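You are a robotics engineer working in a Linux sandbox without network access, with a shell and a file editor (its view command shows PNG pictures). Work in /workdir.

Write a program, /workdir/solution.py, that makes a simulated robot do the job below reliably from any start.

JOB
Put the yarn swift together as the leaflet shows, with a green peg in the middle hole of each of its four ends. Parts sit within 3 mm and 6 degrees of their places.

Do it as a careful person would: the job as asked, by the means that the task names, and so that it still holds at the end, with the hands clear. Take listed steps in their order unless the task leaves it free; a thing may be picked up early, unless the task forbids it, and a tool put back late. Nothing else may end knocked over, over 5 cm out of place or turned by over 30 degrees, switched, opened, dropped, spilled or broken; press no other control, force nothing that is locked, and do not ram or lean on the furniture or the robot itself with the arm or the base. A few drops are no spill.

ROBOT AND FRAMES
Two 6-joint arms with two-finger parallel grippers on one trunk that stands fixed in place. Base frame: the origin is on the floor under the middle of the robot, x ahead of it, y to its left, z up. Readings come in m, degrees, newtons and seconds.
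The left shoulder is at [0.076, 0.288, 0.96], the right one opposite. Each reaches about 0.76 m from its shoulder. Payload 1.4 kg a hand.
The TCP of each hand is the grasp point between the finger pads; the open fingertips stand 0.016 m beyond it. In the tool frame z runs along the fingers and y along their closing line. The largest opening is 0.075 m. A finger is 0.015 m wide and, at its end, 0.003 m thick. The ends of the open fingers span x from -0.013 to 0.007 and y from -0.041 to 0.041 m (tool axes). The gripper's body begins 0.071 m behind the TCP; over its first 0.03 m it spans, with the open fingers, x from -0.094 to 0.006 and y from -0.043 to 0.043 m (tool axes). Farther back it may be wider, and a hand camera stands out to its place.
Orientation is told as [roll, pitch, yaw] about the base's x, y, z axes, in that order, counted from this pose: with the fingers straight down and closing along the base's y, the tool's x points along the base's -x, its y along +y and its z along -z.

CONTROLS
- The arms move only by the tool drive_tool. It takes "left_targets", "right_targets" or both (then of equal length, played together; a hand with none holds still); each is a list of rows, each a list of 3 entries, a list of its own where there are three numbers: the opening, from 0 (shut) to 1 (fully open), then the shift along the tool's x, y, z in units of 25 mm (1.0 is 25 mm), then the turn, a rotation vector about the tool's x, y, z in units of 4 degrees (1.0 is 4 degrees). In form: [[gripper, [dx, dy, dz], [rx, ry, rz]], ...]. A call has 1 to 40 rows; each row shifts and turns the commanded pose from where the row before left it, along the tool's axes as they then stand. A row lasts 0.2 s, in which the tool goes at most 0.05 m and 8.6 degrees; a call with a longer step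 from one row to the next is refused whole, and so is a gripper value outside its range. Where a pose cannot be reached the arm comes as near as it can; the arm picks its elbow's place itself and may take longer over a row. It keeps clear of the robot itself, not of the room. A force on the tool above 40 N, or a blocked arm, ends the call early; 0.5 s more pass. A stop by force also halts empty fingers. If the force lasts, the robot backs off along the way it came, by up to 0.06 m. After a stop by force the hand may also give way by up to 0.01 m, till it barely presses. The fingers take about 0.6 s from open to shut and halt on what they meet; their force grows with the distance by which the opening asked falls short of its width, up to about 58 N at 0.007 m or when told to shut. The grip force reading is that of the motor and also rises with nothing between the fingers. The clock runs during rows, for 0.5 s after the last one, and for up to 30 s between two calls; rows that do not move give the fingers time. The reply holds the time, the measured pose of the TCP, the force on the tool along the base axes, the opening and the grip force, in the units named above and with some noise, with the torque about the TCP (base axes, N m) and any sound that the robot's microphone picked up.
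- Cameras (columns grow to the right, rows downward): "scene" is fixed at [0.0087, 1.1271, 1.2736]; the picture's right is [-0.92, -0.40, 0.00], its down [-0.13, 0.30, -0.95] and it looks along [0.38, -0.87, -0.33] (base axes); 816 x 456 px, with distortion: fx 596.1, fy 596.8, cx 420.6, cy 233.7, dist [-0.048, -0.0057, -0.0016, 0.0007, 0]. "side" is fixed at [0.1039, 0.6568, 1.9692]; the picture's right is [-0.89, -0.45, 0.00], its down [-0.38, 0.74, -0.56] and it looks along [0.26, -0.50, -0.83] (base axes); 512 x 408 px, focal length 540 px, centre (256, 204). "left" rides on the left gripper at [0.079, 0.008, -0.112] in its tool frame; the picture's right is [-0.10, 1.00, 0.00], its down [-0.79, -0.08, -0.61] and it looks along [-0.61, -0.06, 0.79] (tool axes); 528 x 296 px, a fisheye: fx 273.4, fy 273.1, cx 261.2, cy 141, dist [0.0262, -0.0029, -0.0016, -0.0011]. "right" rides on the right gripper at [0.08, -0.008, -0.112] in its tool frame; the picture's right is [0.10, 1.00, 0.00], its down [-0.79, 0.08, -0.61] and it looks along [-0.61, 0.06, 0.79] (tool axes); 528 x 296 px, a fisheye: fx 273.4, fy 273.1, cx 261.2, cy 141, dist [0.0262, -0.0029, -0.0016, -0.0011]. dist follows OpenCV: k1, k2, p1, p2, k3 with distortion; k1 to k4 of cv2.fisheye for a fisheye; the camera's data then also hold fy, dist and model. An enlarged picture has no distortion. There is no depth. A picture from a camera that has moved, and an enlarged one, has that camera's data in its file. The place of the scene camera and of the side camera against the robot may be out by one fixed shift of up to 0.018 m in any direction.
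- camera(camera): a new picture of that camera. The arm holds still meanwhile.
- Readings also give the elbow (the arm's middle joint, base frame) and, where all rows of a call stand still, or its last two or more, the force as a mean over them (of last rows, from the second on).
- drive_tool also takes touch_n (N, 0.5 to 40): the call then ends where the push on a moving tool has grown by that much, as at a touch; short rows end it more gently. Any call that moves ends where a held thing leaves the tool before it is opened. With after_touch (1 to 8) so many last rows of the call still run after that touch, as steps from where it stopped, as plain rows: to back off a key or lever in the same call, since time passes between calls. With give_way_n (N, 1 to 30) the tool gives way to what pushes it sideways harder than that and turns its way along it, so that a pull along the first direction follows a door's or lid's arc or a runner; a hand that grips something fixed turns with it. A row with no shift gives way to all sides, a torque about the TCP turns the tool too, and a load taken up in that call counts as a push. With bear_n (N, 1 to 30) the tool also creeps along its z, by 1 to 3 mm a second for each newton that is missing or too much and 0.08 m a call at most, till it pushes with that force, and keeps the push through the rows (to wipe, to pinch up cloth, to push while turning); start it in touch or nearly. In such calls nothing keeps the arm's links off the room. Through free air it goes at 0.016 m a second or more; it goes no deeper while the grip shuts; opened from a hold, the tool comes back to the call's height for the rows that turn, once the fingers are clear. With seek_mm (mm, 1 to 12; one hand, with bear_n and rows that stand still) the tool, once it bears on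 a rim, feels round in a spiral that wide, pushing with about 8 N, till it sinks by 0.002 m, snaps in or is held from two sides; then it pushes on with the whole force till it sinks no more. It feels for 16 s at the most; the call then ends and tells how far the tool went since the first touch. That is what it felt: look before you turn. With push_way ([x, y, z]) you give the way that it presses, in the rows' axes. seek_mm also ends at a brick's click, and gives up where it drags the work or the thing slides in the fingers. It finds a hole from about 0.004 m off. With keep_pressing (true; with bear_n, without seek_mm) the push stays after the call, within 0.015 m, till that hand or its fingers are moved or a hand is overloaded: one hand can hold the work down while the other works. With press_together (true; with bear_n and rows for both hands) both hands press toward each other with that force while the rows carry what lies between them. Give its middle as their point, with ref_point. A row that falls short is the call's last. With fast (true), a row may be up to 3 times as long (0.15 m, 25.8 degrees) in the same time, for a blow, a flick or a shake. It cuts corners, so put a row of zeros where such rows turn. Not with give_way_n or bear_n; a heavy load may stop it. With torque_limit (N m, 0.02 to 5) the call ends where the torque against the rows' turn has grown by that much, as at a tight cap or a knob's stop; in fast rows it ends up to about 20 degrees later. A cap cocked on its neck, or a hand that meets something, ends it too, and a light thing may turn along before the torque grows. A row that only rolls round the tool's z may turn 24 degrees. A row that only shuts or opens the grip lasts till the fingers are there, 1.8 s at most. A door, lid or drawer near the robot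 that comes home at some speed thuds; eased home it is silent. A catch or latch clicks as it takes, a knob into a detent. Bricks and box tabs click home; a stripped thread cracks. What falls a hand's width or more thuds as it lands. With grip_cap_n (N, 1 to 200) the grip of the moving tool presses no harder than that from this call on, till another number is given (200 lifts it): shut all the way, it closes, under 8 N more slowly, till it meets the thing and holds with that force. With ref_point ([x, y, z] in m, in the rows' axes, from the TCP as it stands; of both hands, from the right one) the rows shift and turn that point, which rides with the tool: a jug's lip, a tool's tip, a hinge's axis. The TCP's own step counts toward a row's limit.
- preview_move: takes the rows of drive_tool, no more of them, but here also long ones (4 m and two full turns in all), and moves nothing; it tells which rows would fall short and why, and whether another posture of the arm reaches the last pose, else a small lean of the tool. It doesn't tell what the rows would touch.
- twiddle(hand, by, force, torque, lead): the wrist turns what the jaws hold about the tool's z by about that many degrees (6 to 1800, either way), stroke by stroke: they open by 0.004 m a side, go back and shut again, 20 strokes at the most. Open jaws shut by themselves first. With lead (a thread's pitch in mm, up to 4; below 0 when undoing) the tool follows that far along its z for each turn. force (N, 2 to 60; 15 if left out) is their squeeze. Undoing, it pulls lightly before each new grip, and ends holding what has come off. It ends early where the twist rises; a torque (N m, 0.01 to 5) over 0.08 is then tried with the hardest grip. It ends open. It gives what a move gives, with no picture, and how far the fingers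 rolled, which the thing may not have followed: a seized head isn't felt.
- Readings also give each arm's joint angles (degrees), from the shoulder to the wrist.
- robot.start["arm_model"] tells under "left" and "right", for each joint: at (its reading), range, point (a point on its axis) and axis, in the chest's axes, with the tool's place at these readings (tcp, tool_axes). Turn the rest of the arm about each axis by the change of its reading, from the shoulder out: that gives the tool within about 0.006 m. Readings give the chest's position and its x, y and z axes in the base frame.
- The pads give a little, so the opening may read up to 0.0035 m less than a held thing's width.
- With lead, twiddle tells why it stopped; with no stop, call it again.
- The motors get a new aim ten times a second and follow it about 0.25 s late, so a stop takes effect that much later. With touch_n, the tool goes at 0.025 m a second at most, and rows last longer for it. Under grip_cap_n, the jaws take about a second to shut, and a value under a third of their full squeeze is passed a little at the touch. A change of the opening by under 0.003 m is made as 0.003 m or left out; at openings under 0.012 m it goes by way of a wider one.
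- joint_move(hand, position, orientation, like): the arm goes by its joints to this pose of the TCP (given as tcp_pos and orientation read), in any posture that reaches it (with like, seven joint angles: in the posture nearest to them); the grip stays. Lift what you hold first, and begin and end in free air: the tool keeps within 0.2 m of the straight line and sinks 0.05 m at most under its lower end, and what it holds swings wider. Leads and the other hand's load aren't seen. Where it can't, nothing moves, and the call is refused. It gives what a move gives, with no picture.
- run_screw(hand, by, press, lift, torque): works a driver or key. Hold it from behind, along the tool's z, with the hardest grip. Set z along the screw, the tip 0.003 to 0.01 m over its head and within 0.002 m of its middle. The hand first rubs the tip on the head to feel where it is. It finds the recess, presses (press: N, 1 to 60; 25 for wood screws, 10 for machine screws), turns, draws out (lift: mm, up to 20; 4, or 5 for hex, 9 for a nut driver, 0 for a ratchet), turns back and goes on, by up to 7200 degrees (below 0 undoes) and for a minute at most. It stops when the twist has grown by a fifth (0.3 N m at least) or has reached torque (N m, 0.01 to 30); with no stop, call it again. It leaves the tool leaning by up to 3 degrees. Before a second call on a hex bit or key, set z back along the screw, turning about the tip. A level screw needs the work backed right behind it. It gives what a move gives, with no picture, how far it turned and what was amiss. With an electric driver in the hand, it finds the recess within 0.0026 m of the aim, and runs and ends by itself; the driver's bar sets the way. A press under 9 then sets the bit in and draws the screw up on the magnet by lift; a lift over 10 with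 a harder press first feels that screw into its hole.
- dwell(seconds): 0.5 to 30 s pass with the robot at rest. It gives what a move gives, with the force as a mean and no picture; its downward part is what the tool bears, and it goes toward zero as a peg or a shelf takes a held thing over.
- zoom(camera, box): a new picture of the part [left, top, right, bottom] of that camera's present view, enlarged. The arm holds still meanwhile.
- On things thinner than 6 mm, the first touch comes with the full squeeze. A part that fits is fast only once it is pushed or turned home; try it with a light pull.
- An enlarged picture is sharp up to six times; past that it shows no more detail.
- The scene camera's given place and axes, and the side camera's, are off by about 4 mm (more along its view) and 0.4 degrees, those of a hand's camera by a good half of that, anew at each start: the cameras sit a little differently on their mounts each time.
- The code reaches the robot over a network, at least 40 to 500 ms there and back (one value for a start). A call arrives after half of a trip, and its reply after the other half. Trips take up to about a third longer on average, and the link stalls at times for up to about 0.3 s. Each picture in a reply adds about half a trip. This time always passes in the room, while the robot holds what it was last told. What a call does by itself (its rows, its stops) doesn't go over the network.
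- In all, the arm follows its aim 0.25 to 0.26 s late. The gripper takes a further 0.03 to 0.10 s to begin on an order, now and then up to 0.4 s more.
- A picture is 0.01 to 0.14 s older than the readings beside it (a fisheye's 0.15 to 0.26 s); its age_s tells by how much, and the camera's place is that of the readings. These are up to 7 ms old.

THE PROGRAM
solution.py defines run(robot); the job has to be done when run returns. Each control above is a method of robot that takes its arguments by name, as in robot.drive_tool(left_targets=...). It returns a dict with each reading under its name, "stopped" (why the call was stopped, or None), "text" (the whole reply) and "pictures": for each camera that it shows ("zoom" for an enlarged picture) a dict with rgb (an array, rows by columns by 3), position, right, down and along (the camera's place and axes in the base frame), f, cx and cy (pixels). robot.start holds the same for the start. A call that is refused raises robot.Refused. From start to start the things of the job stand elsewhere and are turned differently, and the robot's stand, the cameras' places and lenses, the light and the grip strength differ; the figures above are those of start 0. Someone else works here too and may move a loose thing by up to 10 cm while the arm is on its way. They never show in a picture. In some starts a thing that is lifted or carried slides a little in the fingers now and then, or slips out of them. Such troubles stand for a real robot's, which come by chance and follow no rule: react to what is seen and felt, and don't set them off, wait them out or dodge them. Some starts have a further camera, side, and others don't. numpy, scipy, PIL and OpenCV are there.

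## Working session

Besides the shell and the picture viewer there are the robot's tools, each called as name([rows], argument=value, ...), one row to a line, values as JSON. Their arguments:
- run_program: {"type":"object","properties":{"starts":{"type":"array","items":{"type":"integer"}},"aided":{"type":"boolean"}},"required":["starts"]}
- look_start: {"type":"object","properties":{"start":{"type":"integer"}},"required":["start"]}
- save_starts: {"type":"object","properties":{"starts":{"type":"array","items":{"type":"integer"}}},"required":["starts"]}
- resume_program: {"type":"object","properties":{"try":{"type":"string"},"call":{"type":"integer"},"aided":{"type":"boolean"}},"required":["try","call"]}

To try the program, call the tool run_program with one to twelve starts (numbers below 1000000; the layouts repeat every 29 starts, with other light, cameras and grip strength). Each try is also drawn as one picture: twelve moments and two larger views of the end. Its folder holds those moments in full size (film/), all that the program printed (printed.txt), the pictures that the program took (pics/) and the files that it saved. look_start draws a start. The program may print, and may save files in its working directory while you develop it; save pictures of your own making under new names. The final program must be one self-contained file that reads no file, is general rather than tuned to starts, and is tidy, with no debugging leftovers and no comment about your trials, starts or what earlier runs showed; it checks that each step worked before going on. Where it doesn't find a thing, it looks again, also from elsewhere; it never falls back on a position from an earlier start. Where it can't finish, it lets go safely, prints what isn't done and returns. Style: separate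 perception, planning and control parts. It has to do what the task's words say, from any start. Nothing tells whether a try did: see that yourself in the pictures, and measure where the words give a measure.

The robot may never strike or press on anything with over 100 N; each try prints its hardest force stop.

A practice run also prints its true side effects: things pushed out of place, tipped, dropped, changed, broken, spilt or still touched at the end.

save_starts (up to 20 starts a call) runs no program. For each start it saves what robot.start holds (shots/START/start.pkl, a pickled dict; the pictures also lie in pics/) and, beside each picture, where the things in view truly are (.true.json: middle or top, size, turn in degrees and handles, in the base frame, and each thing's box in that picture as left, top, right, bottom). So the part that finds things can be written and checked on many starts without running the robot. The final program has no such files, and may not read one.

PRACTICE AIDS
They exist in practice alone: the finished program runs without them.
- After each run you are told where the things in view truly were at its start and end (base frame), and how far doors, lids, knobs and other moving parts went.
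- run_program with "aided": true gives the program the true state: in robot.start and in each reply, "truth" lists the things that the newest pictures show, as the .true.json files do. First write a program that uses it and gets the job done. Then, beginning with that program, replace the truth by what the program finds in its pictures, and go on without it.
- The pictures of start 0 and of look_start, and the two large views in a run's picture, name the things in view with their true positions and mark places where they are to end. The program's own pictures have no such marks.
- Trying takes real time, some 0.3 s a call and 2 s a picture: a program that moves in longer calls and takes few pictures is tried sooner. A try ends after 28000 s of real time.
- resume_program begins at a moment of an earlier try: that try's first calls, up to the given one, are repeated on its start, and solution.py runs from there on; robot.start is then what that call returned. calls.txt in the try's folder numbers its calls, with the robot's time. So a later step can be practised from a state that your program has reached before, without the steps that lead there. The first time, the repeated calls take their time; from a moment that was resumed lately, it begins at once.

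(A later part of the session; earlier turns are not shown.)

```bash
cd /workdir; ls; wc -l src/*.py; cat src/a_geometry.py
```

```text
bak
build.sh
dev
pics
runs
shots
solution.py
src
start0
summ.py
  405 src/a_geometry.py
  735 src/b_perception.py
  176 src/c_planning.py
  137 src/d_control.py
  504 src/e_job.py
 1957 total
"""Builds the yarn swift: base, cross foot, bearing disc, two arms, four pegs.

Every part is located by fitting its edge model to a hand camera's picture. The part in
the hand and the place where it belongs are measured in the same picture, so the arm's own
errors drop out. Lengths are in metres, angles in degrees unless a name says otherwise.
"""
import copy
import itertools
from dataclasses import dataclass, field, replace

import cv2
import numpy as np
from scipy.linalg import block_diag
from scipy.spatial.transform import Rotation

# ======================================================================================
# Geometry
# ======================================================================================

UP = np.array([0.0, 0.0, 1.0])
FINGERS_DOWN = np.diag([-1.0, 1.0, -1.0])


def rigid(rotation=np.eye(3), position=(0.0, 0.0, 0.0)):
    pose = np.eye(4)
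    pose[:3, :3], pose[:3, 3] = rotation, position
    return pose


def inverse(pose):
    return np.linalg.inv(pose)


def carry(pose, points):
    """The points, given in the pose's frame, in the frame that the pose is given in."""
    return np.asarray(points, float) @ pose[:3, :3].T + pose[:3, 3]


def shift(x=0.0, y=0.0, z=0.0):
    return rigid(position=(x, y, z))


def turn(axis, degrees):
    vector = np.zeros(3)
    vector["xyz".index(axis)] = np.radians(degrees)
    return rigid(cv2.Rodrigues(vector)[0])


def twist(vector):
    """The pose made of a shift (first three entries) and a rotation vector in radians."""
    return rigid(cv2.Rodrigues(np.asarray(vector[3:], float))[0], vector[:3])


def untwist(pose):
    return np.r_[pose[:3, 3], Rotation.from_matrix(pose[:3, :3]).as_rotvec()]


def swayed(pivot, vector):
    """The motion that shifts the pivot and turns about it, along the room's axes."""
    return shift(*pivot) @ twist(vector) @ shift(*-pivot)


def sway_between(first, second):
    return np.r_[second[:3, 3] - first[:3, 3], untwist(second @ inverse(first))[3:]]


def level(x, y, z, yaw=0.0):
    return shift(x, y, z) @ turn("z", yaw)


def raised(pose, height):
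    return shift(z=height) @ pose


def pointing(tilt):
    """A tool frame whose fingers lean from straight down toward +x by tilt."""
    return turn("y", -tilt) @ rigid(FINGERS_DOWN)


def yaw_of(pose):
    return np.degrees(np.arctan2(pose[1, 0], pose[0, 0]))


def lean_of(pose):
    """The angle between the pose's z axis and the vertical, either way up."""
    return np.degrees(np.arccos(min(1.0, abs(pose[2, 2]))))


def wrap(angle, period=360.0):
    return (angle + period / 2) % period - period / 2


def unit(vectors):
    vectors = np.asarray(vectors, float)
    return vectors / (np.linalg.norm(vectors, axis=-1, keepdims=True) + 1e-12)


def apart(first, second):
    """Distance and angle between two poses."""
    step = untwist(inverse(first) @ second)
    return np.linalg.norm(step[:3]), np.degrees(np.linalg.norm(step[3:]))


def spread(xy, z, lean, yaw):
    """Standard deviations of a pose, from millimetres and degrees."""
    return np.r_[np.r_[np.ones(2) * xy, z] / 1000, np.radians(np.r_[np.ones(2) * lean, yaw])]


# ======================================================================================
# The robot
# ======================================================================================

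ARM_ROOT = {"left": np.array([0.06, 0.3, 0.96]), "right": np.array([0.06, -0.3, 0.96])}
SHOULDER_OUT, UPPER_ARM, FOREARM, WRIST_DROP = 0.02, 0.264, (0.245, 0.06), 0.074
TCP_FROM_WRIST = np.array([-0.044, 0.0, -0.1662])
CAMERA_PLACE = np.array([0.079, 0.0, -0.112])   # in the tool frame
JOINT_RANGE = np.array([[-140, 140], [-48, 118], [16, 175], [-88, 88], [-88, 88], [-118, 118]])
JOINT_STIFFNESS = np.array([160, 160, 160, 30, 30, 30])     # newton metres a radian
JOINT_PLAY = np.array([0.08, 0.33, 0.13, 0.1, 0.12, 0.06])  # by which friction makes a joint trail its aim
FULL_OPENING = 0.075


def forward(side, joints):
    """The tool pose at these joint angles: swing, shoulder, elbow, pitch, roll, twist."""
    swing, shoulder, elbow, pitch, roll, spin = joints
    return (level(*ARM_ROOT[side], swing) @ shift(SHOULDER_OUT) @ turn("y", shoulder)
            @ shift(z=UPPER_ARM) @ turn("y", elbow - 90) @ shift(FOREARM[0], 0, FOREARM[1])
            @ turn("y", pitch - 90) @ shift(z=-WRIST_DROP) @ turn("x", roll) @ turn("z", spin)
            @ rigid(FINGERS_DOWN, TCP_FROM_WRIST))


def joints_of(side, poses):
    """Joint angles for one or many tool poses, and how far each is from a stretched arm."""
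    hand = poses[..., :3, :3] @ FINGERS_DOWN
    wrist = poses[..., :3, 3] - hand @ TCP_FROM_WRIST - ARM_ROOT[side]
    swing = np.arctan2(wrist[..., 1], wrist[..., 0])
    c, s = np.cos(swing), np.sin(swing)
    outward = c[..., None] * hand[..., 0, :] + s[..., None] * hand[..., 1, :]
    across = c[..., None] * hand[..., 1, :] - s[..., None] * hand[..., 0, :]
    slope = np.arctan2(outward[..., 2], hand[..., 2, 2])
    roll = np.arcsin(np.clip(-across[..., 2], -1, 1))
    spin = np.arctan2(across[..., 0], across[..., 1])
    out = np.hypot(wrist[..., 0], wrist[..., 1]) - SHOULDER_OUT + WRIST_DROP * np.sin(slope)
    up = wrist[..., 2] + WRIST_DROP * np.cos(slope)
    span, forearm = np.hypot(out, up), np.hypot(*FOREARM)
    bend = np.arccos(np.clip((span**2 - UPPER_ARM**2 - forearm**2) / (2 * UPPER_ARM * forearm), -1, 1))
    shoulder = np.arctan2(out, up) - np.arctan2(forearm * np.sin(bend), UPPER_ARM + forearm * np.cos(bend))
    elbow = bend + np.arctan2(FOREARM[1], FOREARM[0])
    joints = np.stack([swing, shoulder, elbow, np.pi + slope - shoulder - elbow, roll, spin], axis=-1)
    return np.degrees(joints), UPPER_ARM + forearm - span


class ArmModel:
    """An arm's kinematics and its errors (degrees and millimetres), as far as its camera has revealed them.

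    Joint offsets and shifts of tool and base last; a small sway of the tool comes and goes with the posture.
    """
    OFFSETS, TOOL, BASE, SWAY = slice(0, 6), slice(6, 9), slice(9, 12), slice(12, 18)

    def __init__(self, side):
        self.side, self.errors = side, np.zeros(18)

    def _parts(self, errors):
        sway = twist(errors[self.SWAY] * spread(1, 1, 1, 1))
        return errors[self.OFFSETS], shift(*errors[self.TOOL] / 1000), sway[:3, :3], sway[:3, 3] + errors[self.BASE] / 1000

    def true_pose(self, read, change=0.0):
        offsets, tool, rotation, displacement = self._parts(self.errors + change)
        pose = forward(self.side, joints_of(self.side, read)[0] + offsets) @ tool
        return rigid(rotation @ pose[:3, :3], pose[:3, 3] + displacement)

    def read_joints(self, poses):
        offsets, tool, rotation, displacement = self._parts(self.errors)
        poses = np.array(poses)
        poses[..., :3, :3], poses[..., :3, 3] = rotation.T @ poses[..., :3, :3], poses[..., :3, 3] - displacement
        joints, slack = joints_of(self.side, poses @ inverse(tool))
        return joints - offsets, slack

    def read_pose(self, pose):
        return forward(self.side, self.read_joints(pose)[0])

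    def joint_errors(self, read):
        """By how much the true joint angles differ from their readings at this pose."""
        return joints_of(self.side, self.true_pose(read))[0] - joints_of(self.side, read)[0]

    def margin(self, poses):
        """The room left at each pose, true or as read: degrees to a joint's stop, or millimetres of stretch."""
        joints, slack = (np.array(both) for both in zip(self.read_joints(poses), joints_of(self.side, poses)))
        room = np.minimum(joints - JOINT_RANGE[:, 0], JOINT_RANGE[:, 1] - joints)
        return np.minimum(room.min(axis=-1), 1000 * slack).min(axis=0)

    def sensitivity(self, read):
        """How the tool's true pose changes with each of the errors."""
        pose, steps = self.true_pose(read), np.eye(len(self.errors))
        return np.array([sway_between(pose, self.true_pose(read, 0.01 * step)) / 0.01 for step in steps]).T


# A finger's cross-sections along the tool's z: (z, rear x, front x, thickness).
FINGER_SECTIONS = [(0.016, -0.013, 0.005, 0.003), (0.0, -0.022, 0.006, 0.007),
                   (-0.02, -0.036, 0.006, 0.014), (-0.058, -0.08, 0.006, 0.029),
                   (-0.075, -0.094, 0.006, 0.029)]
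PALM = ((-0.094, -0.048, -0.2), (0.006, 0.048, -0.064))


def corners(low, high):
    return np.array(list(itertools.product(*zip(low, high))), float)


def gripper_hulls(opening):
    """Convex pieces of the gripper in the tool frame, each as its corner points."""
    hulls = [corners(*PALM)]
    for sign in (-1, 1):
        rings = [[(x, sign * (opening / 2 + y), z) for x in (rear, front) for y in (0, thick)]
                 for z, rear, front, thick in FINGER_SECTIONS]
        hulls += [np.array(a + b) for a, b in zip(rings, rings[1:])]
    return hulls


def gripper_points(opening):
    """Points on the fingers, and on the palm, wrist and camera, in the tool frame."""
    z, rear, front, thick = np.array(FINGER_SECTIONS[::-1]).T
    fingers = [(x, sign * (opening / 2 + y), height)
               for height in np.arange(0.016, -0.07, -0.006) for sign in (-1, 1)
               for x in np.linspace(np.interp(height, z, rear), np.interp(height, z, front), 5)
               for y in (0, np.interp(height, z, thick))]
    palm = itertools.product(np.linspace(-0.094, 0.006, 7), np.linspace(-0.048, 0.048, 7),
                             np.linspace(-0.27, -0.064, 10))
    camera = itertools.product(np.linspace(0.02, 0.096, 6), (-0.022, 0, 0.022), (-0.128, -0.112, -0.096))
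    return np.array(fingers), np.array(list(palm) + list(camera))


# ======================================================================================
# The parts
# ======================================================================================

TABLE = 0.74
BAR_WIDTH, BAR_HEIGHT, NOTCH_WIDTH, NOTCH_BEVEL = 0.034, 0.018, 0.0346, 0.0015
FOOT_LENGTH, ARM_LENGTH = 0.24, 0.32
BORE_RADIUS, HOLE_RADIUS, HOLE_OFFSETS = 0.0053, 0.005, (0.07, 0.105, 0.14)
PIN_RADIUS, PIN_TOP, PIN_BEVEL = 0.005, 0.051, 0.002
DISC_RADIUS, DISC_HEIGHT, DISC_BEVEL = 0.024, 0.012, 0.001
PEG_RADIUS, PEG_LENGTH, TENON_RADIUS, TENON_LENGTH = 0.0079, 0.085, 0.0048, 0.017
BOARD_SIZE, RAIL_TOP, SOCKET_TOP = (0.33, 0.25, 0.006), 0.014, 0.024

WOOD, DARK, GREEN, SHADED, WHITE, SLATE, STEEL = range(7)
EDGE = np.dtype([("point", float, 3), ("tangent", float, 3), ("face", float, 3),
                 ("other_face", float, 3), ("colour", int), ("hole", bool), ("kind", int)])


def edge_samples(points, tangents, face, other_face, colour, hole=False):
    """Points along an edge between two faces; edges between like faces are of one kind."""
    samples = np.zeros(len(points), EDGE)
    for name, value in zip(EDGE.names, (points, tangents, face, other_face, colour, hole)):
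        samples[name] = value
    samples["kind"] = hash((colour, *np.round(np.r_[samples["face"][0], samples["other_face"][0]], 2)))
    return samples


def straight_edge(start, end, face, other_face, colour, spacing=0.002):
    start, run = np.asarray(start, float), np.subtract(end, start)
    count = max(1, round(np.linalg.norm(run) / spacing))
    shares = (np.arange(count)[:, None] + 0.5) / count
    return edge_samples(start + shares * run, unit(run), face, other_face, colour)


def round_edge(centre, radius, face, other_face, colour, hole=False):
    """A circle about z; each of its two faces is given as (radial, axial) normal."""
    count = int(np.clip(radius / (0.00015 if colour in (GREEN, SHADED) else 0.00025), 20, 72))
    angles = (np.arange(count) + 0.5) * 2 * np.pi / count
    radial = np.c_[np.cos(angles), np.sin(angles), 0 * angles]
    normals = [unit(out * radial + up * UP) for out, up in (face, other_face)]
    return edge_samples(centre + radius * radial, np.cross(UP, radial), *normals, colour, hole)


def hole_rims(x, radius, bottom, top, colour):
    return [round_edge((x, 0, z), radius, (0, way), (-1, 0), colour, hole=True)
            for z, way in ((bottom, -1), (top, 1))]


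@dataclass(eq=False)
class Shape:
    """Sharp edges, and the solids (boxes, and cylinders about z) that a part is made of."""
    colour: int
    edges: np.ndarray
    boxes: list = field(default_factory=list)        # (low corner, high corner)
    cylinders: list = field(default_factory=list)    # (radius, bottom, top, colour)

    def bounds(self):
        return self.edges["point"].min(axis=0), self.edges["point"].max(axis=0)

    def outline(self, eye):
        """The edges, with the lines at which the cylinders curve out of sight."""
        pieces, distance = [self.edges], np.hypot(eye[0], eye[1])
        toward = unit([eye[0], eye[1], 0.0])
        for (radius, bottom, top, colour), sign in itertools.product(self.cylinders, (-1, 1)):
            if distance > radius:
                share = radius / distance
                out = share * toward + sign * np.sqrt(1 - share**2) * np.cross(UP, toward)
                pieces.append(straight_edge(radius * out + bottom * UP, radius * out + top * UP,
                                            unit(out + 0.2 * toward), unit(out - 0.2 * toward),
                                            colour, spacing=0.001))
        return np.concatenate(pieces)

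    def distance(self, points):
        """How far each point is from the part; below zero inside it."""
        gaps = [np.maximum(low - points, points - high) for low, high in self.boxes]
        gaps += [np.c_[np.hypot(points[:, 0], points[:, 1]) - radius,
                       np.maximum(bottom - points[:, 2], points[:, 2] - top)]
                 for radius, bottom, top, _ in self.cylinders]
        return np.min([np.linalg.norm(np.maximum(gap, 0), axis=1) + np.minimum(gap.max(axis=1), 0)
                       for gap in gaps], axis=0)

    def hides(self, points, eye):
        """Whether the sight line from each point to the eye passes through the part."""
        rays = eye - points
        rays[abs(rays) < 1e-9] = 1e-9
        hidden = np.zeros(len(points), bool)
        for low, high in self.boxes:
            a, b = (low - points) / rays, (high - points) / rays
            enter, leave = np.minimum(a, b).max(axis=1), np.maximum(a, b).min(axis=1)
            hidden |= (leave > np.maximum(enter, 0)) & (enter < 1)
        for radius, bottom, top, _ in self.cylinders:
            square = (rays[:, :2]**2).sum(axis=1)
            middle = -(points[:, :2] * rays[:, :2]).sum(axis=1) / square
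            half = middle**2 - ((points[:, :2]**2).sum(axis=1) - radius**2) / square
            root = np.sqrt(np.maximum(half, 0))
            a, b = (bottom - points[:, 2]) / rays[:, 2], (top - points[:, 2]) / rays[:, 2]
            enter = np.maximum(middle - root, np.minimum(a, b))
            leave = np.minimum(middle + root, np.maximum(a, b))
            hidden |= (half > 0) & (leave > np.maximum(enter, 0)) & (enter < 1)
        return hidden


def bar_shape(length, colour, notch_up, holes=(), pin=False):
    """A bar along x with a half-lap notch; the origin is the middle of the notch's floor."""
    w, h, n, b = BAR_WIDTH / 2, BAR_HEIGHT / 2, NOTCH_WIDTH / 2, NOTCH_BEVEL
    way, end = (1 if notch_up else -1), length / 2
    half = [(end, -h), (end, h), (n + b, h), (n, h - b), (n, 0)]
    profile = np.array([(x, 0, way * z) for x, z in half + [(-x, z) for x, z in half[::-1]]])
    runs = np.roll(profile, -1, axis=0) - profile
    normals = way * unit(np.cross((0, 1, 0), runs))
    edges, side = [], np.array([0, w, 0])
    for i, (point, run, normal) in enumerate(zip(profile, runs, normals)):
        edges += [straight_edge(point + s * side, point + run + s * side, normal, (0, s, 0), colour)
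                  for s in (-1, 1)]
        if point[2] != 0:
            edges.append(straight_edge(point - side, point + side, normals[i - 1], normal, colour))
    for x in holes:
        edges += hole_rims(x, HOLE_RADIUS, -h, h, colour) + hole_rims(-x, HOLE_RADIUS, -h, h, colour)
    cylinders = []
    if pin:
        cylinders = [(PIN_RADIUS, 0.0, PIN_TOP - PIN_BEVEL, STEEL)]
        edges += [round_edge((0, 0, PIN_TOP - PIN_BEVEL), PIN_RADIUS, (1, 1), (1, 0), STEEL),
                  round_edge((0, 0, PIN_TOP), PIN_RADIUS - PIN_BEVEL, (0, 1), (1, 1), STEEL)]
    else:
        edges += hole_rims(0.0, BORE_RADIUS, *sorted((0.0, -way * h)), colour)
    blocks = [(-end, end, -h, 0), (n + b, end, 0, h), (-end, -n - b, 0, h),
              (n, n + b, 0, h - b), (-n - b, -n, 0, h - b)]
    boxes = [(np.array([x0, -w, min(way * z0, way * z1)]), np.array([x1, w, max(way * z0, way * z1)]))
             for x0, x1, z0, z1 in blocks]
    return Shape(colour, np.concatenate(edges), boxes, cylinders)


def disc_shape():
    """The bearing disc about z; the origin is its middle."""
    h, b, edges = DISC_HEIGHT / 2, DISC_BEVEL, []
    for way in (-1, 1):
        edges += [round_edge((0, 0, way * h), DISC_RADIUS - b, (0, way), (1, way), WHITE),
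                  round_edge((0, 0, way * (h - b)), DISC_RADIUS, (1, way), (1, 0), WHITE),
                  round_edge((0, 0, way * (h - b)), BORE_RADIUS, (0, way), (-1, 0), WHITE, hole=True)]
    return Shape(WHITE, np.concatenate(edges), cylinders=[(DISC_RADIUS, b - h, h - b, WHITE)])


def peg_shape(tenon):
    """A peg along z; the origin is the middle of its shoulder, with the tenon below."""
    b, tip, top = 0.001, 0.0015, SHADED if tenon else GREEN     # a peg in the hand has its top in the shade
    edges = [round_edge((0, 0, PEG_LENGTH), PEG_RADIUS - b, (0, 1), (1, 1), top),
             round_edge((0, 0, PEG_LENGTH - b), PEG_RADIUS, (1, 1), (1, 0), top),
             round_edge((0, 0, 0), PEG_RADIUS, (0, -1), (1, 0), GREEN)]
    cylinders = [(PEG_RADIUS, 0.0, PEG_LENGTH - b, GREEN)]
    if tenon:
        edges += [round_edge((0, 0, tip - TENON_LENGTH), TENON_RADIUS, (1, -1), (1, 0), WOOD),
                  round_edge((0, 0, -TENON_LENGTH), TENON_RADIUS - tip, (0, -1), (1, -1), WOOD)]
        cylinders.append((TENON_RADIUS, tip - TENON_LENGTH, 0.0, WOOD))
    return Shape(GREEN, np.concatenate(edges), cylinders=cylinders)


def board_shape():
    """The slate-coloured top of a parts board; the origin is its middle."""
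    x, y = BOARD_SIZE[0] / 2, BOARD_SIZE[1] / 2
    ring = np.array([(x, y, 0), (-x, y, 0), (-x, -y, 0), (x, -y, 0)])
    edges = [straight_edge(a, b, UP, unit(0.1 * unit(a + b) - UP), SLATE, spacing=0.005)
             for a, b in zip(ring, np.roll(ring, -1, axis=0))]
    return Shape(SLATE, np.concatenate(edges), [(np.array([-x, -y, -BOARD_SIZE[2]]), np.array([x, y, -0.001]))])


BASE = bar_shape(FOOT_LENGTH, DARK, True, pin=True)
FOOT = bar_shape(FOOT_LENGTH, DARK, False)
LOWER_ARM = bar_shape(ARM_LENGTH, WOOD, True, HOLE_OFFSETS)
UPPER_ARM_BAR = bar_shape(ARM_LENGTH, WOOD, False, HOLE_OFFSETS)
DISC, BOARD = disc_shape(), board_shape()
PEG, SEATED_PEG = peg_shape(tenon=True), peg_shape(tenon=False)
PEGS_SWEEP = Shape(GREEN, SEATED_PEG.edges, cylinders=[(HOLE_OFFSETS[1] + PEG_RADIUS, 0.0, PEG_LENGTH, GREEN)])
```

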